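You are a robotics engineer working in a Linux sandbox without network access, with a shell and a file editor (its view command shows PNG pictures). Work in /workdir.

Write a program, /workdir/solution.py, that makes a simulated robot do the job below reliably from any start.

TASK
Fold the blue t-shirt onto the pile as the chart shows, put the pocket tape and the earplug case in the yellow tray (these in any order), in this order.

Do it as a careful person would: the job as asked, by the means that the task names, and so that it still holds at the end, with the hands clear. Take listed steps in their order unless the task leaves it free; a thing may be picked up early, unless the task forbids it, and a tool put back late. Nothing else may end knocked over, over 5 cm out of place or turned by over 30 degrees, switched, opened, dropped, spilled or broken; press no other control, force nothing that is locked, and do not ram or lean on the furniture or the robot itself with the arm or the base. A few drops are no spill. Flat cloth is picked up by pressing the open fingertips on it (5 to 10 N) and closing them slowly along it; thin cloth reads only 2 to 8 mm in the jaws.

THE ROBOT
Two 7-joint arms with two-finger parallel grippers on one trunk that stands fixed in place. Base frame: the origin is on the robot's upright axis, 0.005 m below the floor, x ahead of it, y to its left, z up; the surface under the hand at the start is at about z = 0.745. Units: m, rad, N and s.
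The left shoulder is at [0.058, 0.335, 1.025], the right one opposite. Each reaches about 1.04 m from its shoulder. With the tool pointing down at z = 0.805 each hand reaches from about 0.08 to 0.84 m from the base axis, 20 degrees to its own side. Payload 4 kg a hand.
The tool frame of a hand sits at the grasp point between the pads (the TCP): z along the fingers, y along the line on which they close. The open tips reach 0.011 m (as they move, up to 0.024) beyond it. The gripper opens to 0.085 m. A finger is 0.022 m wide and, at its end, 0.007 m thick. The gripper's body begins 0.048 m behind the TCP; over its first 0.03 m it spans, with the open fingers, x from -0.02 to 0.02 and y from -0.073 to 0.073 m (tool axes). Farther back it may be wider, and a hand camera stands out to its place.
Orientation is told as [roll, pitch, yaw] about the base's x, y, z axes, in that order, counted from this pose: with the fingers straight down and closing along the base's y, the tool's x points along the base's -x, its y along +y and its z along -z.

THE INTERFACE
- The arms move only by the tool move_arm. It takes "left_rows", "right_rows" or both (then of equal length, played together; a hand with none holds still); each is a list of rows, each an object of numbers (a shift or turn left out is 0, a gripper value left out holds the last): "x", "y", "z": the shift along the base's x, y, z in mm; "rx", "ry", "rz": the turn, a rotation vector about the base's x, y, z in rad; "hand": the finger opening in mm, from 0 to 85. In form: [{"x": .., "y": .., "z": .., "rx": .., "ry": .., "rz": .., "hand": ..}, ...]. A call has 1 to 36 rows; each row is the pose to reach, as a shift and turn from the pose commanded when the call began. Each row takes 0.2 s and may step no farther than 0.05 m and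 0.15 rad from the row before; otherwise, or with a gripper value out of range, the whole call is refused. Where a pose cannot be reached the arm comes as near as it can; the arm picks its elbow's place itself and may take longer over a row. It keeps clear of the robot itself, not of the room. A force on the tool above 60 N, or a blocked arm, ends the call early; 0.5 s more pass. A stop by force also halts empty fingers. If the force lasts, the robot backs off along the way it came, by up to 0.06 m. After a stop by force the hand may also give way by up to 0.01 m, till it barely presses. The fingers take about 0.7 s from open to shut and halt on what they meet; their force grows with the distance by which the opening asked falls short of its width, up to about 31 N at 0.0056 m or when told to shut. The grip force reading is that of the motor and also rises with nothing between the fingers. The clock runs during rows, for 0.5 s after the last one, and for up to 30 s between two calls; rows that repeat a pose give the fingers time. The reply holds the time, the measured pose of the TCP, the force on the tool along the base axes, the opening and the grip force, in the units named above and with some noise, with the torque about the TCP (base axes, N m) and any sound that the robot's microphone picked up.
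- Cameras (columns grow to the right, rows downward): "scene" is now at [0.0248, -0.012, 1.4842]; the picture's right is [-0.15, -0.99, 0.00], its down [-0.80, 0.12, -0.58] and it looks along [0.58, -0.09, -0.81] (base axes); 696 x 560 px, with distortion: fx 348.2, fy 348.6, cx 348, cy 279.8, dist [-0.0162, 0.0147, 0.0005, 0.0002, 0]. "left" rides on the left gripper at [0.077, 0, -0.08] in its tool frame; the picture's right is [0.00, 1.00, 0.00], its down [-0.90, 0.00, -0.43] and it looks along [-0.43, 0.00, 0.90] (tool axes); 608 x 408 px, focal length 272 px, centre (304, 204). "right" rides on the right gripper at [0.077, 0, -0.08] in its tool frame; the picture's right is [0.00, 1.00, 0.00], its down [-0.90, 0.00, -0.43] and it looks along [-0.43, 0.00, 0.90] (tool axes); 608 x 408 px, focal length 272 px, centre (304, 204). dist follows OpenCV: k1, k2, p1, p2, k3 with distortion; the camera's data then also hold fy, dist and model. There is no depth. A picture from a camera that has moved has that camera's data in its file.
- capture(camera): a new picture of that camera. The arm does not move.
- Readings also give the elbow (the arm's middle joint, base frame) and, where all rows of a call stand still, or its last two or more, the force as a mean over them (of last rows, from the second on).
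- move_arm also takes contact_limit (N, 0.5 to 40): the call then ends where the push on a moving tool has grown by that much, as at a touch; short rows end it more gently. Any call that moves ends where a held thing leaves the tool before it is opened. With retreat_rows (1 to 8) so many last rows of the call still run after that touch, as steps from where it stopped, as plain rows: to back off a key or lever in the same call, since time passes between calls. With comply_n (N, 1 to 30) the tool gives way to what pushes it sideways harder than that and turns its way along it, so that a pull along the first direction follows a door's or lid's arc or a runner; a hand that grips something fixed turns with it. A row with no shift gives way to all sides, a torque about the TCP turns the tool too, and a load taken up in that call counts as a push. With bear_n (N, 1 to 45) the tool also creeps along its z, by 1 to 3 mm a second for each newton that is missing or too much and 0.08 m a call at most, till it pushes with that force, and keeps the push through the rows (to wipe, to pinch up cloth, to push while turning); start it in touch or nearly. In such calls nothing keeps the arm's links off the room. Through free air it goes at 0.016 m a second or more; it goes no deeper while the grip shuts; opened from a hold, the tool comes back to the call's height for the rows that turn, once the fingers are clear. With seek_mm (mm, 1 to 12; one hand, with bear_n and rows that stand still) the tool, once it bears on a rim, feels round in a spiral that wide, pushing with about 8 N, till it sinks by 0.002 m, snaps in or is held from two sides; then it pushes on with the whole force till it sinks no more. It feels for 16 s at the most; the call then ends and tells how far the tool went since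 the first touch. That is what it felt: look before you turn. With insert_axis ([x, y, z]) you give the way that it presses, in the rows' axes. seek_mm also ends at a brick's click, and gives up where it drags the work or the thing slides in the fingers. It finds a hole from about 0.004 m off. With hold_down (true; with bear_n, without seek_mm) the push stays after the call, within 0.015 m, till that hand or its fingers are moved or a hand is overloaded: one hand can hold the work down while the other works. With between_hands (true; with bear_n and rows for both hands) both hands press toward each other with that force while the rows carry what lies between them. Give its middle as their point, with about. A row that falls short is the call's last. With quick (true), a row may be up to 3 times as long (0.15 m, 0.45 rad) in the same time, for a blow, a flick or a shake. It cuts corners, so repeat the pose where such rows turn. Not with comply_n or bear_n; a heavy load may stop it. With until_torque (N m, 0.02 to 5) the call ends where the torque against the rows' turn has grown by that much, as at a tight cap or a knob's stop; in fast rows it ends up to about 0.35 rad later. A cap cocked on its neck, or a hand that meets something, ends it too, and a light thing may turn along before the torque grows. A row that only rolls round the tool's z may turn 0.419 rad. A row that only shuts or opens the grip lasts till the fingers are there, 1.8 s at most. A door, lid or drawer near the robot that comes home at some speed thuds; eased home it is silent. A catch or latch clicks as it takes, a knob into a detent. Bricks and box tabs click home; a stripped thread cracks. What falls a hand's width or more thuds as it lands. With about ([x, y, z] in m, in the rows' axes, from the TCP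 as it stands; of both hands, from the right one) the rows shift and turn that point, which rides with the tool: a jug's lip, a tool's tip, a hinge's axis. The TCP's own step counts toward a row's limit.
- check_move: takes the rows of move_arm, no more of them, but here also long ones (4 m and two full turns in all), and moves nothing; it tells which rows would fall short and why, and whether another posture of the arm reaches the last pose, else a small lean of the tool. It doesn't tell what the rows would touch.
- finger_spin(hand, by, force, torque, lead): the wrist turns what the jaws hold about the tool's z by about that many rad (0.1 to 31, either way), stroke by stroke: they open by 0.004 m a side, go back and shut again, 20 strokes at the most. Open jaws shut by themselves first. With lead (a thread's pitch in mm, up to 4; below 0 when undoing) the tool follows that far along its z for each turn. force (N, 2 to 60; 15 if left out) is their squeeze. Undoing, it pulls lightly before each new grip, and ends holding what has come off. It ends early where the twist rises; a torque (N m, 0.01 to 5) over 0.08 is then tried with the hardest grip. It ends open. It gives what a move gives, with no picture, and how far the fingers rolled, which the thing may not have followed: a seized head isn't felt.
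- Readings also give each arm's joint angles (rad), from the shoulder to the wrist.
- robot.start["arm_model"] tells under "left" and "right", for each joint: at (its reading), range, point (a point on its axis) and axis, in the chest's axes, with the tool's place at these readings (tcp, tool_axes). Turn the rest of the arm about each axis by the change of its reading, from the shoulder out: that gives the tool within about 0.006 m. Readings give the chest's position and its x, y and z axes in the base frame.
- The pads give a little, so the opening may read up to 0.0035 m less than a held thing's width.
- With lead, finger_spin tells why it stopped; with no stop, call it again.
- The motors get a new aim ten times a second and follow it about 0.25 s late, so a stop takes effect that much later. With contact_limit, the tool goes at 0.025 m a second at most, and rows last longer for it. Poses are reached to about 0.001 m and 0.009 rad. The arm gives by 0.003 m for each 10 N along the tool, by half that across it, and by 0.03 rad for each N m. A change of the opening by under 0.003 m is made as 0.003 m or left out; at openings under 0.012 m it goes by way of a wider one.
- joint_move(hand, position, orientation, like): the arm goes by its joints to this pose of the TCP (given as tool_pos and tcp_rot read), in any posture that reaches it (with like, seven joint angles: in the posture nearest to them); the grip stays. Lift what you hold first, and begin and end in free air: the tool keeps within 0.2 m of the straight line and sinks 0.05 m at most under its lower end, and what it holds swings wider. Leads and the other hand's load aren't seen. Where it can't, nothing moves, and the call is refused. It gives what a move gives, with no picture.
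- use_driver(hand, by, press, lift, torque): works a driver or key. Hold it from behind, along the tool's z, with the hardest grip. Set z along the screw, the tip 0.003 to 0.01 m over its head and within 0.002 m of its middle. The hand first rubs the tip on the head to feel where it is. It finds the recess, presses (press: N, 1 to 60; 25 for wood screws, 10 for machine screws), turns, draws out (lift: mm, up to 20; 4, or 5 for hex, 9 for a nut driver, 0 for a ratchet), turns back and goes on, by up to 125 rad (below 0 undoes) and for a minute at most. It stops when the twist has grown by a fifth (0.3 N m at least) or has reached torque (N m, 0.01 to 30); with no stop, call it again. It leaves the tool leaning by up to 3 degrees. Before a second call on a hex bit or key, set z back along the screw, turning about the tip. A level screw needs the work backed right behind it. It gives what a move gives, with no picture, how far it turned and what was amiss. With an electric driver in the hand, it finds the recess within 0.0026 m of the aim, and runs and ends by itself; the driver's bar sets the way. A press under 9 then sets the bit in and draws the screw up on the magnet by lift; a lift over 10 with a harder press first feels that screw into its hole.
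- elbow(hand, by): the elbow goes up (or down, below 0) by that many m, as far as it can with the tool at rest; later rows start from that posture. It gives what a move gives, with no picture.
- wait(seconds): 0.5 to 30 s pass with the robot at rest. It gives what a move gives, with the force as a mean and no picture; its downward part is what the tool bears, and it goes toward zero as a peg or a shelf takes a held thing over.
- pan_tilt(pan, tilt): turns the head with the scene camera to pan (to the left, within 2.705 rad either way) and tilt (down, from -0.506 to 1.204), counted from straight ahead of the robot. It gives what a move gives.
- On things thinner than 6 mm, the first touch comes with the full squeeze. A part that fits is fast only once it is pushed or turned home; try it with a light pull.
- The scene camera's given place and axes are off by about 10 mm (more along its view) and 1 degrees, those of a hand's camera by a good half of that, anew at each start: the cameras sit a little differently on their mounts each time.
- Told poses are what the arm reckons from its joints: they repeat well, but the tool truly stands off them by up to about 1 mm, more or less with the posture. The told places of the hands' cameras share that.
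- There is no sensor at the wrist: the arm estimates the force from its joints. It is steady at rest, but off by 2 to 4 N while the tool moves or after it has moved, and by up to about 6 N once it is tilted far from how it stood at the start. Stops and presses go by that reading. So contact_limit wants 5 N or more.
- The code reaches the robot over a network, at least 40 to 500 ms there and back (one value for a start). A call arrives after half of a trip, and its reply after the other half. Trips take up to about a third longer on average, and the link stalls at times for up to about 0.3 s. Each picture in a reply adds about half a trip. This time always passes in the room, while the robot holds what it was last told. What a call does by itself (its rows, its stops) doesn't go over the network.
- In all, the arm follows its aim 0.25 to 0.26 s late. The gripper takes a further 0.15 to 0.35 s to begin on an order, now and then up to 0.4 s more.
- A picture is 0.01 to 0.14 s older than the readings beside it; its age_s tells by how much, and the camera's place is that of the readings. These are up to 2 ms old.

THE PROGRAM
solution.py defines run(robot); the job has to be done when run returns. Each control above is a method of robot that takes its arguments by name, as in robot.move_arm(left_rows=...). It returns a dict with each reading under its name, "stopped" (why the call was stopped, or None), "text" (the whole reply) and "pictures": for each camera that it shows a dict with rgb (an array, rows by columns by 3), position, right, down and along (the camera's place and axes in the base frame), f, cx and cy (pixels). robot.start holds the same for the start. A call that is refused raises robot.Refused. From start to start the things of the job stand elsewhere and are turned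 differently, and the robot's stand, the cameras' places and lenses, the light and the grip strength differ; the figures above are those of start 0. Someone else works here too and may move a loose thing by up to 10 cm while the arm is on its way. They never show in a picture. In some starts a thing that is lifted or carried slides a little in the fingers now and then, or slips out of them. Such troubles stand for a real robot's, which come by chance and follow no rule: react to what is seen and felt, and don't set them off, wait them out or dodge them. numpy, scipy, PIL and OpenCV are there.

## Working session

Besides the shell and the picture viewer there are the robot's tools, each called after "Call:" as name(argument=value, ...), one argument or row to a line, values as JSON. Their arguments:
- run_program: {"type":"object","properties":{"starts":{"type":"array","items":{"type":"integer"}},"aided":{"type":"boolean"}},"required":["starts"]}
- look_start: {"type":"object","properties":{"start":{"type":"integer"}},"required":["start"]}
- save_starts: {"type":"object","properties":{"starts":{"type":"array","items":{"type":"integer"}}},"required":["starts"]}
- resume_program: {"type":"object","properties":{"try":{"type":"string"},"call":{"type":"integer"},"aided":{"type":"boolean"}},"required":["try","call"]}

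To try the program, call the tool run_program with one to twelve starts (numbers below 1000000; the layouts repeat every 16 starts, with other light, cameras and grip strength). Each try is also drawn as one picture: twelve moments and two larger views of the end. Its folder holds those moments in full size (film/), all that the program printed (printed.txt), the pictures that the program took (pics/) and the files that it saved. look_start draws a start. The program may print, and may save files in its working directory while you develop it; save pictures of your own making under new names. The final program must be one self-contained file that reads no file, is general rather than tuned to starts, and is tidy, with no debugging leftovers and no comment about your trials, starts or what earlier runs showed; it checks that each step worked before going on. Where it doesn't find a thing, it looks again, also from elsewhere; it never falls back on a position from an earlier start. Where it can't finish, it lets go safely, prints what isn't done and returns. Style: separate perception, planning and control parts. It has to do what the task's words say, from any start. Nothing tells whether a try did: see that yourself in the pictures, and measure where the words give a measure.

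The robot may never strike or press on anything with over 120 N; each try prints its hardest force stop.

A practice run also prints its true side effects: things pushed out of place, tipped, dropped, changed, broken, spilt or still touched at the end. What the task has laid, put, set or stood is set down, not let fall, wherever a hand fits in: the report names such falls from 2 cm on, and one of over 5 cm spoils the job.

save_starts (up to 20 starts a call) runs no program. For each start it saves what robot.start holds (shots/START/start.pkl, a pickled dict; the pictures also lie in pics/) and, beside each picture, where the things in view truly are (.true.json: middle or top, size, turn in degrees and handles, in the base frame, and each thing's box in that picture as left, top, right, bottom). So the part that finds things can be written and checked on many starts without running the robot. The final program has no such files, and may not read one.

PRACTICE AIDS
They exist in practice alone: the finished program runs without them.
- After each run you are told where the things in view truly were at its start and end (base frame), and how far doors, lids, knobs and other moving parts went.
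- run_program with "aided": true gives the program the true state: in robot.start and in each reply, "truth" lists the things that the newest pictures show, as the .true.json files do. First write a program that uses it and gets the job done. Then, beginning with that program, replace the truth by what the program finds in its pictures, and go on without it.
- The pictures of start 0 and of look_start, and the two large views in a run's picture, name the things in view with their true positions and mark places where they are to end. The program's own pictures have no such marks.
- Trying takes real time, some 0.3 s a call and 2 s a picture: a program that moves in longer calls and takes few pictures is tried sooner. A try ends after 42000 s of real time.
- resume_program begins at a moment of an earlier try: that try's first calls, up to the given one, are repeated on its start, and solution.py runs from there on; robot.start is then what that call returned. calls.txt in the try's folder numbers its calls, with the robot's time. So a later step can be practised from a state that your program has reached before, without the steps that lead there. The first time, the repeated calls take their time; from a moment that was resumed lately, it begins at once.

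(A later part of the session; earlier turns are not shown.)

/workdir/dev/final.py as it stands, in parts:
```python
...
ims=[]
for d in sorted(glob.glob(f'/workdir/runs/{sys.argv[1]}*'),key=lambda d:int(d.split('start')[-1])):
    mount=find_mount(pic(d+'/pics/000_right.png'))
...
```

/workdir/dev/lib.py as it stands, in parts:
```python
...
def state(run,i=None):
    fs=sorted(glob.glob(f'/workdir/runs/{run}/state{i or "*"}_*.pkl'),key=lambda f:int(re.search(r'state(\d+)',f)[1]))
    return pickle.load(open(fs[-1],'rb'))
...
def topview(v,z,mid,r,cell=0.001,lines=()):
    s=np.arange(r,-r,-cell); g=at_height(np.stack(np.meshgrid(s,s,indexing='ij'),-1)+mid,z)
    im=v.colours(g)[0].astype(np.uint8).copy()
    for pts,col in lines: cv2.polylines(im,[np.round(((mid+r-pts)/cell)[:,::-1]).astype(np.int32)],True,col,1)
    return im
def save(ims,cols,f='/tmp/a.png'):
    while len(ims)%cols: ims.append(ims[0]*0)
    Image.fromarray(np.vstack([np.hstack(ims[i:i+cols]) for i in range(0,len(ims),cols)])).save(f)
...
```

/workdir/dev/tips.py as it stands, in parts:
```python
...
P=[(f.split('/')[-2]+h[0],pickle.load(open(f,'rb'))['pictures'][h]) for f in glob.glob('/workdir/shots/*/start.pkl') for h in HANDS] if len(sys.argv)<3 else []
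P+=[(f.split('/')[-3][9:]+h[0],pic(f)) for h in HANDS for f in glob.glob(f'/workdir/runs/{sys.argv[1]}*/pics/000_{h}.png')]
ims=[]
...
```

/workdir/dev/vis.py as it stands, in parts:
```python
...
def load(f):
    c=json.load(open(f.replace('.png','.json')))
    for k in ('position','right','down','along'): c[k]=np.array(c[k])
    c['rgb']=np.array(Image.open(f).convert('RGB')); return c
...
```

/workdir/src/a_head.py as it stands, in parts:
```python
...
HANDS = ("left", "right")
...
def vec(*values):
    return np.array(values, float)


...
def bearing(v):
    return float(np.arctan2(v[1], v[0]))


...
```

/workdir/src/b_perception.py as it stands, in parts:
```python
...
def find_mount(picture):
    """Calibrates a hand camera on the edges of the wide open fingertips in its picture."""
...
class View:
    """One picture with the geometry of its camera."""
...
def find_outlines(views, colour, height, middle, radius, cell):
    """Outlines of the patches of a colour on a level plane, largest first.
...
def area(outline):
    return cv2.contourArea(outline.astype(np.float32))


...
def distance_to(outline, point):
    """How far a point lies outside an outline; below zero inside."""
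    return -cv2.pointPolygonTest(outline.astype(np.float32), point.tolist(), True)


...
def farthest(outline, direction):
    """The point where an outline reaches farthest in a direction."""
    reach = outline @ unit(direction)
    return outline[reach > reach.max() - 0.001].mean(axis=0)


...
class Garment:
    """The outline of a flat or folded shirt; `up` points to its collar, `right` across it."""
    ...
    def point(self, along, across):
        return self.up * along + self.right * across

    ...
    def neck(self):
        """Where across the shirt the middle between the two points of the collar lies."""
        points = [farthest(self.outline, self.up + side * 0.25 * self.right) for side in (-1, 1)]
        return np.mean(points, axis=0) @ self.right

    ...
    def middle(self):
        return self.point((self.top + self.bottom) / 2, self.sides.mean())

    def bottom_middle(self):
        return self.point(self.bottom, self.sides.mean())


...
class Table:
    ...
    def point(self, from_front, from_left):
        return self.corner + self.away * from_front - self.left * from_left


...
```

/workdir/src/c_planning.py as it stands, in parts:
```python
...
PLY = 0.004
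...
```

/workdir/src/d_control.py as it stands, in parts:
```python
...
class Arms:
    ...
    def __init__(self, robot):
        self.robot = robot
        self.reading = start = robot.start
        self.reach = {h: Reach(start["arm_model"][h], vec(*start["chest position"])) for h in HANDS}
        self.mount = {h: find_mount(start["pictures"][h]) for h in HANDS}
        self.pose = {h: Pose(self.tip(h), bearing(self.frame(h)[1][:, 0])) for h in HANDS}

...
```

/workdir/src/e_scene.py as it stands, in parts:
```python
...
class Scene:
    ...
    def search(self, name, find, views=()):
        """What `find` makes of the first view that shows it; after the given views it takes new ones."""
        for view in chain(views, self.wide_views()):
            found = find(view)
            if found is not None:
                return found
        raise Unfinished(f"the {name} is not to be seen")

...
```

```bash
cd /workdir && python3 dev/stack.py 026 027 028 029 | cut -c1-230; sed -n '/^class Garment/,/^def find_flat/p' src/b_perception.py
```

```text
026_start49 pile 0.353 0.272 stack 0.374 0.272 corners [[-183, -146], [-192, 128], [148, 120], [141, -127]] hem [[106, -55], [76, 65]] neck [152, -12] top 39 true pile [[4, 2], [4, 2]]
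026_start50 pile 0.350 0.269 stack 0.366 0.272 corners [[148, -123], [-194, -138], [-184, 139], [159, 105]] hem [[103, -44], [83, 87]] neck [153, -1] top 34 true pile [[7, -1], [7, -1]]
026_start51 pile 0.353 0.272 stack 0.360 0.288 corners [[151, -128], [-171, -136], [-175, 142], [156, 119]] hem [[124, -54], [91, 101]] neck [160, 0] top 40 true pile [[0, 2], [0, 2]]
026_start52 pile 0.350 0.268 stack 0.358 0.285 corners [[132, -140], [-165, -135], [-175, 142], [153, 132]] hem [[131, -63], [82, 112]] neck [161, 17] top 36 true pile [[0, 1], [0, 1]]
026_start53 pile 0.352 0.271 stack 0.367 0.285 corners [[143, -132], [-193, -118], [-157, 158], [170, 111]] hem [[110, -77], [71, 121]] neck [164, -20] top 38 true pile [[1, -4], [1, -4]]
026_start54 pile 0.353 0.271 stack 0.364 0.287 corners [[-179, -138], [-188, 138], [142, 137], [150, -122]] hem [[117, -55], [65, 83]] neck [154, 6] top 38 true pile [[1, -5], [1, -5]]
026_start55 pile 0.351 0.271 stack 0.363 0.281 corners [[148, -134], [-186, -138], [-176, 140], [154, 118]] hem [[118, -46], [87, 72]] neck [157, -5] top 35 true pile [[6, 0], [6, 0]]
026_start56 pile 0.353 0.270 stack 0.371 0.281 corners [[158, -112], [-181, -133], [-187, 145], [153, 126]] hem [[113, -45], [67, 117]] neck [157, 17] top 36 true pile [[-2, -3], [-2, -3]]
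026_start57 pile 0.349 0.270 stack 0.354 0.272 corners [[-174, -132], [-176, 132], [161, 119], [160, -136]] hem [[121, -38], [130, 47]] neck [163, -10] top 41 true pile [[7, 2], [7, 2]]
026_start60 pile 0.348 0.268 stack 0.353 0.273 corners [[166, -115], [-163, -147], [-181, 114], [155, 106]] hem [[124, -26], [125, 44]] neck [159, -9] top 35 true pile [[6, 1], [6, 1]]
026_start62 pile 0.351 0.270 stack 0.357 0.273 corners [[151, -118], [-176, -139], [-180, 134], [149, 126]] hem [[111, -69], [70, 102]] neck [155, 6] top 36 true pile [[3, -1], [3, -1]]
026_start63 pile 0.351 0.270 stack 0.366 0.279 corners [[149, -114], [-190, -125], [-185, 150], [160, 120]] hem [[104, -35], [88, 56]] neck [157, -3] top 41 true pile [[4, -6], [4, -6]]
027_start48 pile 0.350 0.270 stack 0.360 0.275 corners [[161, -113], [-176, -139], [-181, 135], [153, 118]] hem [[111, -38], [82, 77]] neck [148, 3] top 33 true pile [[4, -2]]
027_start49 pile 0.352 0.271 stack 0.362 0.268 corners [[-181, -131], [-168, 132], [165, 106], [154, -122]] hem [[119, -19], [92, 92]] neck [162, -7] top 35 true pile [[4, 1]]
027_start50 pile 0.349 0.269 stack 0.362 0.282 corners [[156, -132], [-178, -133], [-173, 142], [154, 115]] hem [[115, -50], [80, 93]] neck [168, -9] top 33 true pile [[4, -1]]
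027_start51 pile 0.353 0.271 stack 0.365 0.288 corners [[146, -122], [-176, -142], [-183, 142], [150, 125]] hem [[107, -48], [62, 120]] neck [150, 10] top 33 true pile [[0, 2]]
027_start52 pile 0.350 0.268 stack 0.358 0.276 corners [[144, -122], [-185, -125], [-180, 150], [150, 124]] hem [[108, -25], [70, 108]] neck [152, 3] top 35 true pile [[1, 1]]
027_start53 pile 0.353 0.271 stack 0.356 0.282 corners [[153, -119], [-172, -141], [-181, 132], [150, 119]] hem [[115, -46], [89, 89]] neck [146, -8] top 36 true pile [[0, -5]]
027_start54 pile 0.354 0.271 stack 0.369 0.279 corners [[151, -128], [-186, -141], [-187, 135], [153, 114]] hem [[108, -42], [77, 65]] neck [158, -3] top 35 true pile [[1, -5]]
027_start58 pile 0.350 0.269 stack 0.362 0.273 corners [[-171, -139], [-174, 136], [168, 119], [165, -119]] hem [[121, -30], [117, 38]] neck [162, 0] top 34 true pile [[3, -1]]
027_start59 pile 0.351 0.270 stack 0.359 0.273 corners [[-177, -139], [-188, 123], [147, 121], [160, -111]] hem [[113, -30], [73, 97]] neck [152, -4] top 38 true pile [[5, -1]]
027_start60 pile 0.348 0.269 stack 0.366 0.272 corners [[153, -122], [-175, -141], [-180, 116], [169, 97]] hem [[119, -30], [103, 57]] neck [159, -26] top 40 true pile [[7, 1]]
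027_start61 pile 0.350 0.270 stack 0.362 0.279 corners [[-170, -142], [-182, 135], [151, 119], [165, -110]] hem [[116, -39], [67, 114]] neck [149, 10] top 33 true pile [[2, -2]]
028_start49 pile 0.351 0.272 stack 0.371 0.279 corners [[-156, -148], [-161, 128], [182, 101], [175, -116]] hem [[129, -31], [63, 104]] neck [163, -5] top 37 true pile [[5, 2]]
028_start52 pile 0.351 0.269 stack 0.370 0.277 corners [[151, -131], [-161, -109], [-135, 156], [183, 93]] hem [[125, -47], [118, 29]] neck [169, -19] top 43 true pile [[0, 1]]
028_start60 pile 0.348 0.268 stack 0.354 0.271 corners [[158, -117], [-165, -142], [-179, 119], [153, 103]] hem [[125, -26], [78, 104]] neck [157, -5] top 35 true pile [[7, 1]]
029_start48 pile 0.350 0.269 stack 0.347 0.275 corners [[150, -135], [-168, -124], [-166, 139], [161, 116]] hem [[103, -15], [52, 79]] neck [146, -5] top 35 true pile [[3, -2]]
029_start51 pile 0.353 0.271 stack 0.368 0.279 corners [[167, -118], [-174, -134], [-170, 134], [165, 127]] hem [[111, -52], [97, 81]] neck [173, 26] top 32 true pile [[0, 2]]
029_start52 pile 0.350 0.268 stack 0.355 0.274 corners [[159, -114], [-175, -130], [-169, 133], [141, 132]] hem [[123, -41], [114, 112]] neck [153, -3] top 33 true pile [[0, 1]]
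029_start54 pile 0.354 0.272 stack 0.362 0.285 corners [[156, -137], [-174, -127], [-160, 148], [175, 107]] hem [[105, -39], [56, 92]] neck [157, 0] top 36 true pile [[1, -5]]
029_start55 pile 0.350 0.270 stack 0.360 0.279 corners [[156, -143], [-172, -130], [-163, 141], [179, 101]] hem [[113, -47], [38, 95]] neck [166, -10] top 35 true pile [[5, -1]]
029_start56 pile 0.352 0.270 stack 0.359 0.277 corners [[134, -142], [-187, -129], [-177, 146], [157, 116]] hem [[109, -49], [47, 96]] neck [153, -6] top 34 true pile [[-2, -2]]
029_start57 pile 0.350 0.270 stack 0.353 0.280 corners [[-184, -120], [-161, 153], [163, 107], [149, -134]] hem [[106, -64], [66, 91]] neck [157, -18] top 37 true pile [[6, 2]]
029_start59 pile 0.350 0.270 stack 0.358 0.273 corners [[-174, -118], [-158, 144], [180, 96], [148, -138]] hem [[120, -41], [85, 88]] neck [159, -16] top 41 true pile [[5, -1]]
029_start60 pile 0.349 0.269 stack 0.353 0.279 corners [[153, -132], [-176, -133], [-166, 137], [160, 112]] hem [[134, -58], [56, 119]] neck [157, -17] top 34 true pile [[7, 1]]
029_start62 pile 0.351 0.269 stack 0.369 0.273 corners [[181, -119], [-161, -139], [-164, 133], [174, 123]] hem [[130, -40], [107, 65]] neck [180, -1] top 32 true pile [[2, -1]]
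029_start63 pile 0.351 0.270 stack 0.361 0.276 corners [[160, -132], [-180, -134], [-165, 141], [160, 108]] hem [[106, -22], [79, 95]] neck [162, 1] top 33 true pile [[5, -6]]
class Garment:
    """The outline of a flat or folded shirt; `up` points to its collar, `right` across it."""

    def __init__(self, outline, collar_side=None):
        self.outline = outline
        directions = square_directions(outline)
        if collar_side is None:
            self.up = -max(directions, key=self.straight_length)
        else:
            self.up = max(directions, key=lambda d: d @ collar_side)
        self.right = -left_of(self.up)
        along = outline @ self.up
        self.top = along.max()
        self.bottom = np.median(along[along < along.min() + 0.03])
        self.length = self.top - self.bottom
        self.sides = self.sides_between(self.bottom + 0.03, self.bottom + 0.28)
        self.width = self.sides[1] - self.sides[0]

    def straight_length(self, direction):
        """How much of the outline lies along its very end in this direction."""
        reach = self.outline @ direction
        return np.mean(reach > np.percentile(reach, 99) - 0.008)

    def sides_between(self, low, high):
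        """Where the two side edges run in a stretch of the length."""
        along, across = self.outline @ self.up, self.outline @ self.right
        bands = [across[np.abs(along - at) < 0.005] for at in np.arange(low, high, 0.01)]
        return np.median([(band.min(), band.max()) for band in bands if len(band)], axis=0)

    def point(self, along, across):
        return self.up * along + self.right * across

    def edge(self, along, across):
        """How far the shirt reaches in one of its four directions."""
        return {(1, 0): self.top, (-1, 0): -self.bottom, (0, 1): self.sides[1], (0, -1): -self.sides[0]}[along, across]

    def shoulders(self):
        """Where along the shirt the two corners beside the collar lie."""
        return np.mean([farthest(self.outline, self.point(0.7, side)) for side in (-1, 1)], axis=0) @ self.up

    def neck(self):
        """Where across the shirt the middle between the two points of the collar lies."""
        points = [farthest(self.outline, self.up + side * 0.25 * self.right) for side in (-1, 1)]
        return np.mean(points, axis=0) @ self.right

    def collar(self):
        return self.point(self.top, self.neck())

    def middle(self):
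        return self.point((self.top + self.bottom) / 2, self.sides.mean())

    def bottom_middle(self):
        return self.point(self.bottom, self.sides.mean())


def find_flat_shirt(view, ground):
```

```bash
cd /workdir && sed -n '/=== STEP 5/,/=== STEP 7/p' runs/026_start53/log.txt | cut -c1-330 | tail -95
```

```text
184 move_arm t=441.5 real=4689 {'left_rows': 3, 'right_rows': 3, 'bear_n': 7}
      l [0.634, 0.2128, 0.7615] F [-2.1, 2.1, 5.9] w 0.0856 g 0.1 q [-0.4  1.2 -1.1  1.4  0.9  1.  -0.7]
      r [0.4118, 0.2196, 0.7612] F [-3.0, 0.3, 3.3] w 0.0856 g 2.0 q [ 1.   1.3 -0.5  0.5  0.7  1.6 -1.2]
185 move_arm t=447.7 real=4820 {'left_rows': 20, 'right_rows': 20, 'bear_n': 7}
      l [0.6375, 0.1672, 0.7699] F [-1.0, 0.0, 7.7] w 0.0076 g 31.9 q [-0.4  1.2 -1.1  1.3  0.8  0.9 -0.7]
      r [0.4172, 0.1745, 0.7678] F [0.6, 0.9, 7.4] w 0.0088 g 41.9 q [ 1.   1.3 -0.5  0.6  0.7  1.6 -1.2]
186 move_arm t=449.3 real=4856 {'left_rows': 2, 'right_rows': 2}
      l [0.637, 0.1677, 0.7805] F [-0.9, -0.2, -1.0] w 0.0072 g 29.5 q [-0.4  1.2 -1.1  1.3  0.8  1.  -0.7]
      r [0.4152, 0.1729, 0.7766] F [-0.6, 1.6, -1.5] w 0.0084 g 41.4 q [ 1.   1.3 -0.5  0.6  0.7  1.6 -1.2]
187 capture left
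188 capture right
189 move_arm t=453.0 real=4929 {'left_rows': 5, 'right_rows': 5}
      l [0.642, 0.1038, 0.8813] F [0.2, -0.4, -1.1] w 0.0068 g 28.2 q [ 0.   1.1 -1.   1.   0.8  1.4 -0.9]
      r [0.4215, 0.1065, 0.8878] F [-1.3, -2.4, -3.2] w 0.008 g 40.5 q [ 0.6  0.8 -0.7  1.3  0.6  1.2 -1.2]
190 move_arm t=462.7 real=5101 {'left_rows': 36, 'right_rows': 36}
      l [0.4873, -0.2137, 0.9506] F [-0.6, 1.3, -0.3] w 0.006 g 25.2 q [ 0.8  1.1 -0.3  0.4  0.3  1.6 -2.7]
      r [0.5372, -0.4286, 0.9633] F [-1.6, -0.3, -1.3] w 0.008 g 39.5 q [-0.6  0.6 -0.6  1.4  0.3  1.2  1.7]
191 move_arm t=466.0 real=5168 {'left_rows': 7, 'right_rows': 7}
      l [0.5793, -0.1978, 0.8238] F [-1.0, -1.2, 0.9] w 0.006 g 25.3 q [ 0.7  1.2 -0.3  0.4  0.3  1.4 -2.6]
      r [0.6373, -0.4137, 0.8235] F [-2.8, 0.8, -0.8] w 0.008 g 39.5 q [-0.4  0.9 -0.5  1.2  0.4  1.1  1.6]
192 capture left
193 capture right
LAND s6 [[0.598, -0.243, 0.809], [0.608, -0.446, 0.79], [0.54, -0.266, 0.802], [0.523, -0.385, 0.783]] [0.594, -0.319, 0.826]
194 move_arm t=470.9 real=5245 {'left_rows': 11, 'right_rows': 11}
      l [0.6773, -0.1672, 0.872] F [0.7, 0.0, -1.0] w 0.028 g 0.0 q [ 0.6  1.2 -0.3  0.4  0.3  1.2 -2.5]
      r [0.7426, -0.4096, 0.8705] F [-0.7, -1.4, -0.4] w 0.028 g 0.0 q [-0.2  1.1 -0.5  0.6  0.4  1.5  1.7]
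195 move_arm t=477.1 real=5248 {'left_rows': 22}
      l [0.3898, 0.5289, 1.0676] F [0.4, 1.0, -1.5] w 0.0852 g 0.0 q [-1.1  0.3 -0.8  1.6  0.2  1.4  0.4]
196 joint_move t=479.6 real=5250 {'hand': 'left'}
      l [0.3909, 0.5296, 1.0684] F [-1.0, 0.2, -0.2] w 0.0852 g 0.1 q [-1.4  0.4 -1.3  1.5  0.4  1.5  0.1]
197 move_arm t=483.9 real=5253 {'right_rows': 16}
      r [0.4281, -0.3371, 1.1355] F [-0.8, -1.4, -1.6] w 0.0852 g 0.0 q [-0.6 -0.2 -0.4  1.8 -0.1  1.1  0.2]
198 joint_move t=489.2 real=5256 {'hand': 'right'}
      r [0.4293, -0.337, 1.1353] F [-0.2, -0.7, -2.2] w 0.0852 g 0.0 q [-1.7  0.4 -2.1  1.8  0.5  1.2 -0.5]
199 capture right
200 move_arm t=491.8 real=5258 {'right_rows': 4}
      r [0.4524, -0.339, 1.0138] F [-2.1, -1.4, 0.2] w 0.0852 g 0.0 q [-1.4  0.3 -1.7  2.   0.6  0.8 -0.5]
201 capture right
202 move_arm t=494.3 real=5260 {'right_rows': 3}
      r [0.5227, -0.3208, 1.0126] F [-2.0, -1.3, -2.0] w 0.0852 g 0.2 q [-0.9  0.4 -1.3  1.9  0.7  0.9 -0.7]
203 capture right
204 move_arm t=496.9 real=5262 {'right_rows': 4}
      r [0.4426, -0.2649, 1.0137] F [-1.3, -1.4, -1.4] w 0.0852 g 0.1 q [-1.2  0.2 -1.6  2.1  0.6  0.8 -0.7]
205 capture right
206 move_arm t=500.4 real=5264 {'right_rows': 4}
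      r [0.423, -0.3886, 1.0143] F [-2.4, -0.3, -1.5] w 0.0852 g 0.1 q [-1.6  0.5 -1.9  2.1  0.7  0.9 -0.5]
207 capture right
SCAN 1 [ 0.522 -0.34 ] 0.777400107999919
  seen shirt: middle [0.518 0.067] dir 93.9 L 0.383 W 0.285 neckoff 0.012
  seen pile: middle [ 0.522 -0.34 ] dir 14.2 L 0.367 W 0.285 neckoff -0.017
  ground 0.7385001919997439 0.777400107999919 Table(corner=array([0.274, 0.36 ]), away=array([1.   , 0.002]), left=array([-0.002,  1.   ]))
  true blue t-shirt {'centre': [0.501, -0.34, 0.79], 'corners': [[0.64, -0.185, 0.788], [0.31, -0.25, 0.797], [0.388, -0.517, 0.783], [0.704, -0.421, 0.798]], 'top_z': 0.815, 'own_corners': [[0.616, -0.244, 0.794], [0.608, -0.446, 0.794], [0.54, -0.266, 0.803], [0.523, -0.385, 0.783]], 'lies_open': 0.29, 'neck': [0.678, -0.292, 
  true pocket tape {'centre': [0.69, 0.262, 0.752], 'size': [0.055, 0.05, 0.026], 'yaw': -89.0, 'tilt': 0, 'foot_top_z': [0.739, 0.765]}
  true earplug case {'centre': [0.69, 0.32, 0.749], 'size': [0.046, 0.034, 0.02], 'yaw': -89.0, 'tilt': 0, 'foot_top_z': [0.739, 0.759]}
  true folded t-shirtTrue {'centre': [0.519, -0.333, 0.768], 'size': [0.286, 0.372, 0.02], 'yaw': -81.0, 'tilt': 0, 'foot_top_z': [0.758, 0.778]}
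  true folded t-shirtFalse {'centre': [0.535, -0.329, 0.748], 'size': [0.286, 0.372, 0.02], 'yaw': -84.0, 'tilt': 0, 'foot_top_z': [0.735, 0.76]}
  true yellow tray {'centre': [0.838, 0.276, 0.754], 'size': [0.13, 0.16, 0.03], 'yaw': -90.0, 'tilt': 0, 'foot_top_z': [0.739, 0.769]}
  true folding chart {'centre': [0.873, -0.877, 0.871], 'size': [0.42, 0.193, 0.265], 'yaw': -88.0, 'tilt': 0, 'foot_top_z': [0.739, 1.004]}
TOP1 38
208 move_arm t=504.2 real=5267 {'right_rows': 6}
      r [0.5605, -0.3315, 0.8747] F [-2.5, 0.3, -2.1] w 0.0852 g 0.1 q [-0.6  0.9 -1.1  1.5  0.9  1.2 -0.4]
209 move_arm t=505.6 real=5268 {'right_rows': 2}
      r [0.5612, -0.3297, 0.842] F [-0.2, -0.3, 0.0] w 0.0852 g 0.1 q [-0.6  1.  -1.1  1.6  0.9  1.2 -0.5]
210 move_arm t=513.9 real=5302 {'right_rows': 36}
      r [0.535, -0.388, 0.8033] F [-0.3, -0.3, -0.1] w 0.0852 g 0.1 q [-0.7  1.  -1.1  1.7  1.   1.1 -0.4]
211 move_arm t=522.9 real=5368 {'right_rows': 36}
      r [0.4595, -0.2934, 0.8406] F [0.9, -1.1, -1.4] w 0.0852 g 0.0 q [-0.6  0.8 -1.1  1.9  0.9  1.  -0.7]
212 move_arm t=531.2 real=5404 {'right_rows': 36}
      r [0.3936, -0.4446, 0.8329] F [-1.0, -1.0, -2.5] w 0.0852 g 0.0 q [-1.1  0.8 -1.2  2.1  1.   1.  -0.4]
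213 move_arm t=532.4 real=5406 {'right_rows': 1}
      r [0.3949, -0.4444, 0.8425] F [-0.8, -0.2, -0.9] w 0.0852 g 0.1 q [-1.1  0.8 -1.2  2.1  0.9  1.  -0.4]
214 move_arm t=534.6 real=5407 {'right_rows': 6}
      r [0.4521, -0.3396, 1.0138] F [-0.9, -1.5, -2.2] w 0.0852 g 0.0 q [-1.4  0.4 -1.7  2.   0.7  0.8 -0.6]
215 capture right
216 move_arm t=537.8 real=5410 {'right_rows': 3}
      r [0.5229, -0.3205, 1.0139] F [-0.9, -1.2, -2.7] w 0.0852 g 0.0 q [-1.   0.5 -1.4  1.9  0.7  0.9 -0.7]
217 capture right
218 move_arm t=540.5 real=5412 {'right_rows': 4}
      r [0.4421, -0.2653, 1.014] F [-0.9, 0.0, -1.0] w 0.0852 g 0.1 q [-1.2  0.3 -1.6  2.   0.6  0.8 -0.8]
219 capture right
220 move_arm t=543.8 real=5415 {'right_rows': 4}
      r [0.4237, -0.3884, 1.0133] F [-1.3, 0.0, -1.2] w 0.0852 g 0.1 q [-1.6  0.5 -1.9  2.1  0.8  0.9 -0.6]
221 capture right
SCAN 2 [ 0.522 -0.34 ] 0.777400107999919
TOP2 38
  seen shirt: middle [0.518 0.067] dir 93.9 L 0.383 W 0.285 neckoff 0.012
  seen pile: middle [ 0.522 -0.34 ] dir 14.2 L 0.367 W 0.285 neckoff -0.017
  ground 0.7385001919997439 0.777400107999919 Table(corner=array([0.274, 0.36 ]), away=array([1.   , 0.002]), left=array([-0.002,  1.   ]))
  true blue t-shirt {'centre': [0.5, -0.34, 0.79], 'corners': [[0.639, -0.184, 0.788], [0.31, -0.251, 0.795], [0.387, -0.516, 0.78], [0.704, -0.422, 0.797]], 'top_z': 0.815, 'own_corners': [[0.616, -0.244, 0.794], [0.608, -0.447, 0.794], [0.54, -0.266, 0.803], [0.523, -0.385, 0.783]], 'lies_open': 0.29, 'neck': [0.678, -0.292, 0
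  true pocket tape {'centre': [0.69, 0.262, 0.752], 'size': [0.055, 0.05, 0.026], 'yaw': -89.0, 'tilt': 0, 'foot_top_z': [0.739, 0.765]}
  true earplug case {'centre': [0.69, 0.32, 0.749], 'size': [0.046, 0.034, 0.02], 'yaw': -89.0, 'tilt': 0, 'foot_top_z': [0.739, 0.759]}
  true folded t-shirtTrue {'centre': [0.519, -0.333, 0.768], 'size': [0.286, 0.372, 0.02], 'yaw': -81.0, 'tilt': 0, 'foot_top_z': [0.758, 0.778]}
  true folded t-shirtFalse {'centre': [0.535, -0.329, 0.748], 'size': [0.286, 0.372, 0.02], 'yaw': -84.0, 'tilt': 0, 'foot_top_z': [0.735, 0.76]}
  true yellow tray {'centre': [0.838, 0.276, 0.754], 'size': [0.13, 0.16, 0.03], 'yaw': -90.0, 'tilt': 0, 'foot_top_z': [0.739, 0.769]}
  true folding chart {'centre': [0.873, -0.877, 0.871], 'size': [0.42, 0.193, 0.265], 'yaw': -88.0, 'tilt': 0, 'foot_top_z': [0.739, 1.004]}
```

```bash
cd /workdir && cat > dev/skew.py <<'E'
exec(open('/workdir/dev/lib.py').read())
import ast
R=[]
def quad(c,g):
    q=(np.array(c)[:,:2]-g.middle())@np.column_stack([g.up,g.right])*1e3
    pick=lambda a,b:q[np.argmax(q@[a,b])]
    return pick(-1,-1),pick(-1,1),pick(1,-1),pick(1,1)
for d in sorted(sum((glob.glob(f'/workdir/runs/{a}*') for a in sys.argv[1:]),[])):
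    run=d.split('/')[-1]
    if not glob.glob(d+'/state7_*') or not glob.glob(d+'/state6_*'): continue
    s=state(run,6).scene; pile,b=s.pile,s.shirt
    log=open(d+'/log.txt').read(); l6=log.split('=== STEP 6')[1].split('=== STEP 7')[0]; l5=log.split('=== STEP 6')[0]
    if len(re.findall(r"'left_rows': 20, 'right_rows': 20, 'bear_n'",l6))!=1: continue
    t=ast.literal_eval(re.search(r'true blue t-shirt (.*)',l6)[1]); tb=ast.literal_eval(re.findall(r'true blue t-shirt (.*)',l5)[-1])
    tp=ast.literal_eval(re.search(r'true folded t-shirtTrue (.*)',l6)[1])
    m=re.search(r"'right_rows': 20, 'bear_n': 7\}.*\n\s+l (\[.*?\]).*? w (\S+).*\n\s+r (\[.*?\]).*? w (\S+)",l6)
    g=[(np.array(eval(m[k]))[:2]-b.bottom_middle())@np.column_stack([b.up,b.right])*1e3 for k in (1,3)]
    a,bb,c,dd=quad(t['corners'],pile); A,B,C,D=quad(tb['corners'],b)
    row=[(a[1]+bb[1])/2,(c[1]+dd[1])/2,np.degrees((bb[0]-a[0])/275),np.degrees(bearing(pile.up))-tp['yaw']-90,np.degrees(bearing(pile.up)),np.degrees(bearing(b.up))-90,np.degrees((B[0]-A[0])/275),(A[1]+B[1])/2,(C[1]+D[1])/2,D[0]-C[0],g[0][0]-g[1][0],(g[0][1]+g[1][1])/2,(b.neck()-b.sides.mean())*1e3,float(m[2])*1e3,float(m[4])*1e3,pile.middle()[0]*1e3,pile.middle()[1]*1e3,b.middle()[1]*1e3]
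    R.append(row); print(run,' '.join('%6.1f'%v for v in row))
names='creaseoff shoff creaseang pileerr piledir bdir bcreaseang bcroff bshoff bshdiff dlen gacross neck wl wr px py by'.split()
print(' '*11,' '.join('%6s'%n[:6] for n in names))
R=np.array(R); print('mean       ',' '.join('%6.1f'%v for v in R.mean(0))); print('sd         ',' '.join('%6.1f'%v for v in R.std(0)))
for k in range(3): print('corr       ',' '.join('%6.2f'%v for v in np.corrcoef(R.T)[k]))
np.save('/tmp/R.npy',R)
E
python3 dev/skew.py 024 025 026 027 028 029
```

```text
026_start49   -9.2   -3.6   -1.8   -0.5  -12.5   -1.2   -1.3   -3.6    4.2  -11.6   -3.8    7.2    8.4    8.3    6.5  512.8 -377.7   20.3
026_start50    0.2   -8.9    2.0    0.8    8.8    6.9   -0.0    0.2    3.7   -7.8   -3.5    9.4    5.7    8.4    7.3  515.9 -295.8   99.6
026_start54    0.2    7.6   -1.9   -0.3    1.7    1.1   -0.7   -7.9   -1.9  -10.5   -4.0    2.9    3.6   10.1    8.4  521.9 -319.3   74.8
026_start55    1.0   -7.9    2.1   -0.4    3.6   -1.8    0.1    0.6    3.3   -2.1   -3.6   10.2    8.3    8.3    9.6  514.4 -362.7   40.4
026_start56    6.0    7.2   -1.3   -0.4   -0.4   -5.5    0.5   -9.5   -5.7   -3.8   -1.1   -2.8   -5.4    8.4    9.2  506.7 -402.7    9.4
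026_start62   -2.9    4.3   -0.9   -0.5    0.5   -0.5    0.1   -2.9   -1.4    0.3    2.8    2.8    0.8    9.0    9.4  553.4 -355.9   36.5
026_start63   12.4    2.9    1.1    0.1   21.1    4.4    0.8   -4.5   -0.9   -8.5    3.1    3.4    4.7    7.6    8.8  537.7 -350.4   79.6
            crease  shoff crease pileer piledi   bdir bcreas bcroff bshoff bshdif   dlen gacros   neck     wl     wr     px     py     by
mean           1.1    0.2   -0.1   -0.2    3.2    0.5   -0.1   -3.9    0.2   -6.3   -1.4    4.7    3.7    8.6    8.5  523.3 -352.1   51.5
sd             6.3    6.4    1.6    0.5    9.4    3.8    0.7    3.5    3.4    4.1    2.9    4.2    4.5    0.7    1.1   15.3   32.9   31.0
corr          1.00   0.32   0.39   0.31   0.85   0.17   0.87  -0.27  -0.52   0.11   0.51  -0.40  -0.38  -0.37   0.53   0.12  -0.02   0.31
corr          0.32   1.00  -0.70  -0.42   0.02  -0.38   0.17  -0.89  -0.91   0.04   0.44  -0.92  -0.73   0.43   0.38   0.31  -0.30  -0.24
corr          0.39  -0.70   1.00   0.61   0.65   0.52   0.53   0.75   0.46   0.25   0.04   0.61   0.40  -0.55   0.18  -0.00   0.38   0.51
```

```bash
cd /workdir && sed -i "s/'left_rows': 20, 'right_rows': 20, 'bear_n'/'right_rows': [12]\\\\d, 'bear_n'/; s/'right_rows': 20, 'bear_n': 7/'right_rows': [12]\\\\d, 'bear_n': 7/" dev/skew.py && grep -n "bear_n" dev/skew.py; ls runs/027_start48/*.pkl | grep state; ls runs/026_start53/*.pkl | grep state; grep -c "bear_n" runs/026_start53/log.txt; python3 dev/skew.py 024 025 026 027 028 029
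```

```text
13:    if len(re.findall(r"'right_rows': [12]\d, 'bear_n'",l6))!=1: continue
16:    m=re.search(r"'right_rows': [12]\d, 'bear_n': 7\}.*\n\s+l (\[.*?\]).*? w (\S+).*\n\s+r (\[.*?\]).*? w (\S+)",l6)
runs/027_start48/state1_call30.pkl
runs/027_start48/state2_call66.pkl
runs/027_start48/state3_call86.pkl
runs/027_start48/state4_call117.pkl
runs/027_start48/state5_call149.pkl
runs/027_start48/state6_call161.pkl
runs/027_start48/state7_call201.pkl
runs/026_start53/state1_call29.pkl
runs/026_start53/state2_call63.pkl
runs/026_start53/state3_call82.pkl
runs/026_start53/state4_call113.pkl
runs/026_start53/state5_call147.pkl
runs/026_start53/state6_call159.pkl
runs/026_start53/state7_call221.pkl
20
024_start52   -4.3   13.9    1.8   -0.2   -0.2    6.5   -2.9   -7.0   -0.4  -11.5   -8.4    0.3   -4.7   10.8   10.4  545.2 -313.1   82.7
024_start53   -4.0    2.0   -2.9   -0.3    8.7    2.4   -0.4   -2.6   -4.7   -3.0    0.8   -4.4   -8.5    8.8   10.0  520.4 -332.6   75.1
024_start54   -3.8   -2.7    1.1    0.1    1.1    1.9   -0.7   -4.5    0.7   -5.9   -0.7    1.4   -1.4   10.8   10.3  522.1 -336.8   71.9
025_start48    4.2   -2.8    0.6    0.3    3.3    0.8   -0.4   -2.8   -3.1   -8.6   -0.2   -3.8   -3.7    8.5    8.8  515.4 -331.1   68.9
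025_start49   -0.5   -0.9   -1.3   -0.7  -11.7   -6.8    1.9   -4.6    3.8   -7.6    6.5    0.6    1.6    8.8    8.1  520.1 -328.4   81.9
025_start51    4.9    4.8   -0.1   -0.1    7.9    0.8   -0.8  -10.0   -8.4   -6.7   -6.2   -6.0  -11.3   11.2   10.9  534.9 -341.0   73.1
025_start52   -2.1    5.0   -2.6   -0.1    0.9    2.9    1.1   -4.8   -5.9  -11.0   -4.4   -5.9   -8.3    9.7   10.1  546.2 -321.3   71.1
025_start53    5.6  -10.3    0.6    0.4    8.4    0.7    1.2   -5.6   -7.6   -3.0   -0.6   -4.3  -11.7    8.8    9.6  520.3 -341.5   71.5
025_start55    0.9   -3.7   -1.1    0.2    4.2   -4.3    2.2   -2.8   -1.7   -1.4    2.8    0.4   -2.3    9.9    9.6  516.5 -333.7   74.6
025_start56   -3.2   -1.4   -2.2    0.2   -1.8   -3.4    1.3   -3.0   -3.3  -15.8   -3.7   -5.1   -7.3    9.7    8.4  509.7 -337.2   70.5
025_start58   -2.0   12.3   -2.1   -0.5  -13.5    2.3   -1.8   -3.4    2.1   -4.9    5.7   -0.7    2.5    9.6    9.1  569.9 -352.4   67.1
025_start59   -0.3   -3.9   -0.7   -0.5  -10.5   -1.9    1.0   -0.6    1.9   -3.8    1.8    2.1    1.2   10.8    9.3  521.8 -339.3   75.5
025_start60  -12.0   -0.1   -1.1    0.1    3.1   -1.4    0.5   -1.8   10.4   -5.7    9.1    7.7   14.4    9.0   10.1  547.1 -344.3   70.7
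025_start61  -14.0  -10.8   -3.7   -0.4  -16.4    0.7    0.6   -2.7    0.9   -8.0   -0.6    0.4    2.5   10.8    9.6  533.2 -348.9   76.9
025_start62   -3.5  -16.3    0.8    0.2    0.2   -0.4   -0.0   -0.1    0.6   -5.3    0.7    0.8   -1.7   12.1   10.5  553.0 -321.4   74.4
026_start55    1.0   -7.9    2.1   -0.4    3.6   -1.8    0.1    0.6    3.3   -2.1   -3.6   10.2    8.3    8.3    9.6  514.4 -362.7   40.4
026_start56    6.0    7.2   -1.3   -0.4   -0.4   -5.5    0.5   -9.5   -5.7   -3.8   -1.1   -2.8   -5.4    8.4    9.2  506.7 -402.7    9.4
026_start57   -0.4   -8.2   -0.4    0.2   -1.8    4.4   -0.0    1.0    6.0    2.1    7.4    5.8    9.4    8.8    8.8  515.5 -292.8   91.2
026_start60  -16.6   -4.1   -3.8    0.1    3.1    1.9   -0.6   -1.5   12.6   -7.6    8.6   11.7   17.4    7.0    9.4  544.5 -366.3   37.5
026_start62   -2.9    4.3   -0.9   -0.5    0.5   -0.5    0.1   -2.9   -1.4    0.3    2.8    2.8    0.8    9.0    9.4  553.4 -355.9   36.5
026_start63   12.4    2.9    1.1    0.1   21.1    4.4    0.8   -4.5   -0.9   -8.5    3.1    3.4    4.7    7.6    8.8  537.7 -350.4   79.6
027_start48   -2.0    3.0   -0.9   -0.3    3.7   -0.0    0.7   -1.3   -2.6   -0.8    1.4    0.2    0.8    8.8    8.5  516.5 -362.6   29.9
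027_start49    0.8   -8.1    2.6    0.0  -13.0   -1.6    0.1   -0.4    5.2   -1.9    7.7   10.1   12.3    8.8   10.4  510.8 -393.0    3.1
027_start50    4.5   -8.6    1.0   -0.4    8.6    6.0   -1.1   -1.2    3.5   -0.4    5.4   10.0    8.5    9.7   10.5  515.2 -297.7   91.7
027_start51    0.0    1.2   -1.5    0.1    6.1    4.6   -1.1   -6.0    1.2  -14.9   -7.8    1.9    0.1   10.9    8.3  530.7 -316.0   82.2
027_start52   12.3    1.0    1.2   -0.7    1.3    1.3   -0.6   -3.2   -7.6    2.4    0.7    1.2   -3.2   10.4   11.9  546.2 -309.2   71.8
027_start53   -4.7   -0.1   -1.8   -0.6    7.4    4.4   -1.0   -8.8    7.9  -20.8  -13.2    8.6    6.2    8.8    8.0  519.2 -340.8   64.0
027_start54   -3.4   -6.9   -0.3   -0.1    1.9    2.1    1.3   -2.9    3.4  -10.0   -1.1    8.7    8.3   10.3   10.1  522.2 -316.1   76.2
027_start58   -1.5    0.3   -0.5    0.0  -13.0    1.0    0.4   -1.0   -3.2    2.4    8.1    1.3    0.7    9.1    9.6  570.9 -372.7   36.5
027_start59   -8.2    4.9   -2.4   -0.6  -11.6   -2.6    0.8   -3.2    2.6   -4.5    1.1    4.6    5.0    9.3    8.1  519.9 -380.7   16.0
027_start60  -12.7  -12.5   -0.9   -0.3    3.7    1.7   -0.4    2.6    8.6   -2.4   11.7   10.6   16.1    8.6   10.5  543.0 -397.8   13.3
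027_start61   -3.4    4.5   -2.3   -0.4  -16.4    0.6    0.9   -2.5   -6.0   -2.5    0.3   -3.7   -4.3   10.8    8.8  533.4 -381.0   37.3
028_start49  -10.1   -7.4   -1.0    0.0  -12.0   -3.1   -1.1   -1.9    2.8   -5.8   -3.7   13.9    5.2    8.3    8.8  513.0 -394.3   10.0
028_start60  -11.5   -7.3   -3.1    0.4    3.4   -3.9    0.2    1.7    2.2    1.4   16.5   12.4    5.5   10.1   10.9  543.0 -388.6   18.6
            crease  shoff crease pileer piledi   bdir bcreas bcroff bshoff bshdif   dlen gacros   neck     wl     wr     px     py     by
mean          -2.2   -1.7   -0.8   -0.1   -0.6    0.4    0.1   -3.0    0.5   -5.3    1.4    2.8    1.7    9.5    9.5  530.4 -347.2   57.4
sd             6.6    6.8    1.6    0.3    8.6    3.2    1.0    2.9    5.1    5.3    6.0    5.7    7.4    1.1    0.9   16.8   28.8   26.4
corr          1.00   0.22   0.60  -0.07   0.34   0.11   0.09  -0.36  -0.60   0.13  -0.25  -0.42  -0.47   0.03   0.08  -0.19   0.34   0.32
corr          0.22   1.00  -0.15  -0.34  -0.04   0.14  -0.25  -0.59  -0.35  -0.19  -0.30  -0.46  -0.38  -0.00  -0.20   0.25  -0.00   0.03
corr          0.60  -0.15   1.00   0.10   0.24   0.19  -0.21   0.01  -0.11   0.19  -0.12   0.10  -0.01   0.07   0.35  -0.14   0.23   0.13
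```

```bash
cd /workdir && cat > dev/bundle.py <<'E'
"""bundle.py RUN: the folded shirt on the table just before the turn-over, from the program's own pictures"""
exec(open('/workdir/dev/lib.py').read())
def pic(f):
    p=json.load(open(f[:-4]+'.json')); p['rgb']=np.array(Image.open(f).convert('RGB')); p['cam']=f[:-4].split('_')[-1]; p['n']=int(f.split('/')[-1][:3]); return p
ims=[]
for d in sorted(glob.glob(f'/workdir/runs/{sys.argv[1]}*'),key=lambda d:int(d.split('start')[-1])):
    mount={h:find_mount(pic(d+f'/pics/000_{h}.png')) for h in HANDS}
    P=[pic(f) for f in sorted(glob.glob(d+'/pics/*.png'))[3:] if 'scene' not in f]
    ground=[p for p in P if p['cam']=='right'][-1]['position'][2]-0.5
    pairs=[(a,b) for a,b in zip(P,P[1:]) if (a['cam'],b['cam'])==HANDS and abs(a['position'][2]-0.46-ground)<0.02 and abs(b['position'][2]-0.46-ground)<0.02]
    vs=[View(p,mount[p['cam']]) for p in pairs[-1]]; mid=np.mean([p['position'][:2] for p in pairs[-1]],0)+vec(0.02,0)
    o=min([o for o in find_outlines(vs,is_blue,ground+4*PLY*0.7,mid,0.6,0.002) if area(o)>0.02],key=lambda o:distance_to(o,mid))
    g=Garment(o,vec(0,1))
    c=[(farthest(o,g.point(a,b))-g.middle())@np.column_stack([g.up,g.right])*1e3 for a,b in ((-1,-1),(-1,1),(0.7,-1),(0.7,1))]
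    print(d[-2:],'mid',g.middle(),'dir %.1f L %.3f W %.3f neck %.0f'%(np.degrees(bearing(g.up))-90,g.length,g.width,(g.neck()-g.sides.mean())*1e3),np.round(c).astype(int).tolist())
    box=np.array([g.point(a,b) for a,b in ((g.bottom,g.sides[0]),(g.top,g.sides[0]),(g.top,g.sides[1]),(g.bottom,g.sides[1]))])
    v=vs[0]; v.rgb=np.clip((v.rgb-15)*1.8,0,255); im=topview(v,ground+0.011,g.middle(),0.23,0.001,[(box,(255,0,0))]); cv2.putText(im,d[-2:],(3,14),0,0.5,(0,0,0)); ims.append(im)
save(ims,4)
E
python3 dev/bundle.py 042
```

```text
76 mid [0.549 0.015] dir 0.9 L 0.379 W 0.280 neck 10 [[-185, -139], [-186, 136], [165, -112], [150, 133]]
77 mid [0.515 0.039] dir 1.0 L 0.385 W 0.281 neck -6 [[-179, -144], [-190, 138], [167, -126], [154, 129]]
78 mid [0.556 0.004] dir -0.5 L 0.375 W 0.285 neck 4 [[-188, -139], [-180, 137], [163, -117], [153, 129]]
79 mid [0.513 0.066] dir 3.3 L 0.371 W 0.284 neck -5 [[-185, -138], [-173, 137], [161, -124], [154, 126]]
80 mid [0.518 0.048] dir 0.2 L 0.380 W 0.280 neck -8 [[-189, -139], [-181, 136], [163, -132], [155, 121]]
81 mid [ 0.526 -0.001] dir -2.3 L 0.377 W 0.269 neck 9 [[-188, -135], [-180, 128], [161, -119], [153, 127]]
82 mid [0.491 0.102] dir 8.8 L 0.380 W 0.289 neck 1 [[-180, -143], [-185, 128], [165, -120], [150, 134]]
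83 mid [0.499 0.069] dir 3.0 L 0.383 W 0.273 neck 8 [[-190, -135], [-185, 127], [163, -122], [153, 130]]
84 mid [0.522 0.045] dir 0.9 L 0.376 W 0.278 neck 1 [[-188, -139], [-182, 136], [160, -117], [159, 128]]
85 mid [0.522 0.06 ] dir 6.0 L 0.379 W 0.284 neck 2 [[-188, -139], [-186, 135], [164, -119], [152, 132]]
86 mid [0.512 0.067] dir 2.6 L 0.374 W 0.280 neck -1 [[-185, -139], [-182, 137], [156, -128], [150, 130]]
87 mid [0.536 0.019] dir -2.0 L 0.375 W 0.285 neck -6 [[-182, -140], [-184, 135], [163, -126], [155, 123]]
```

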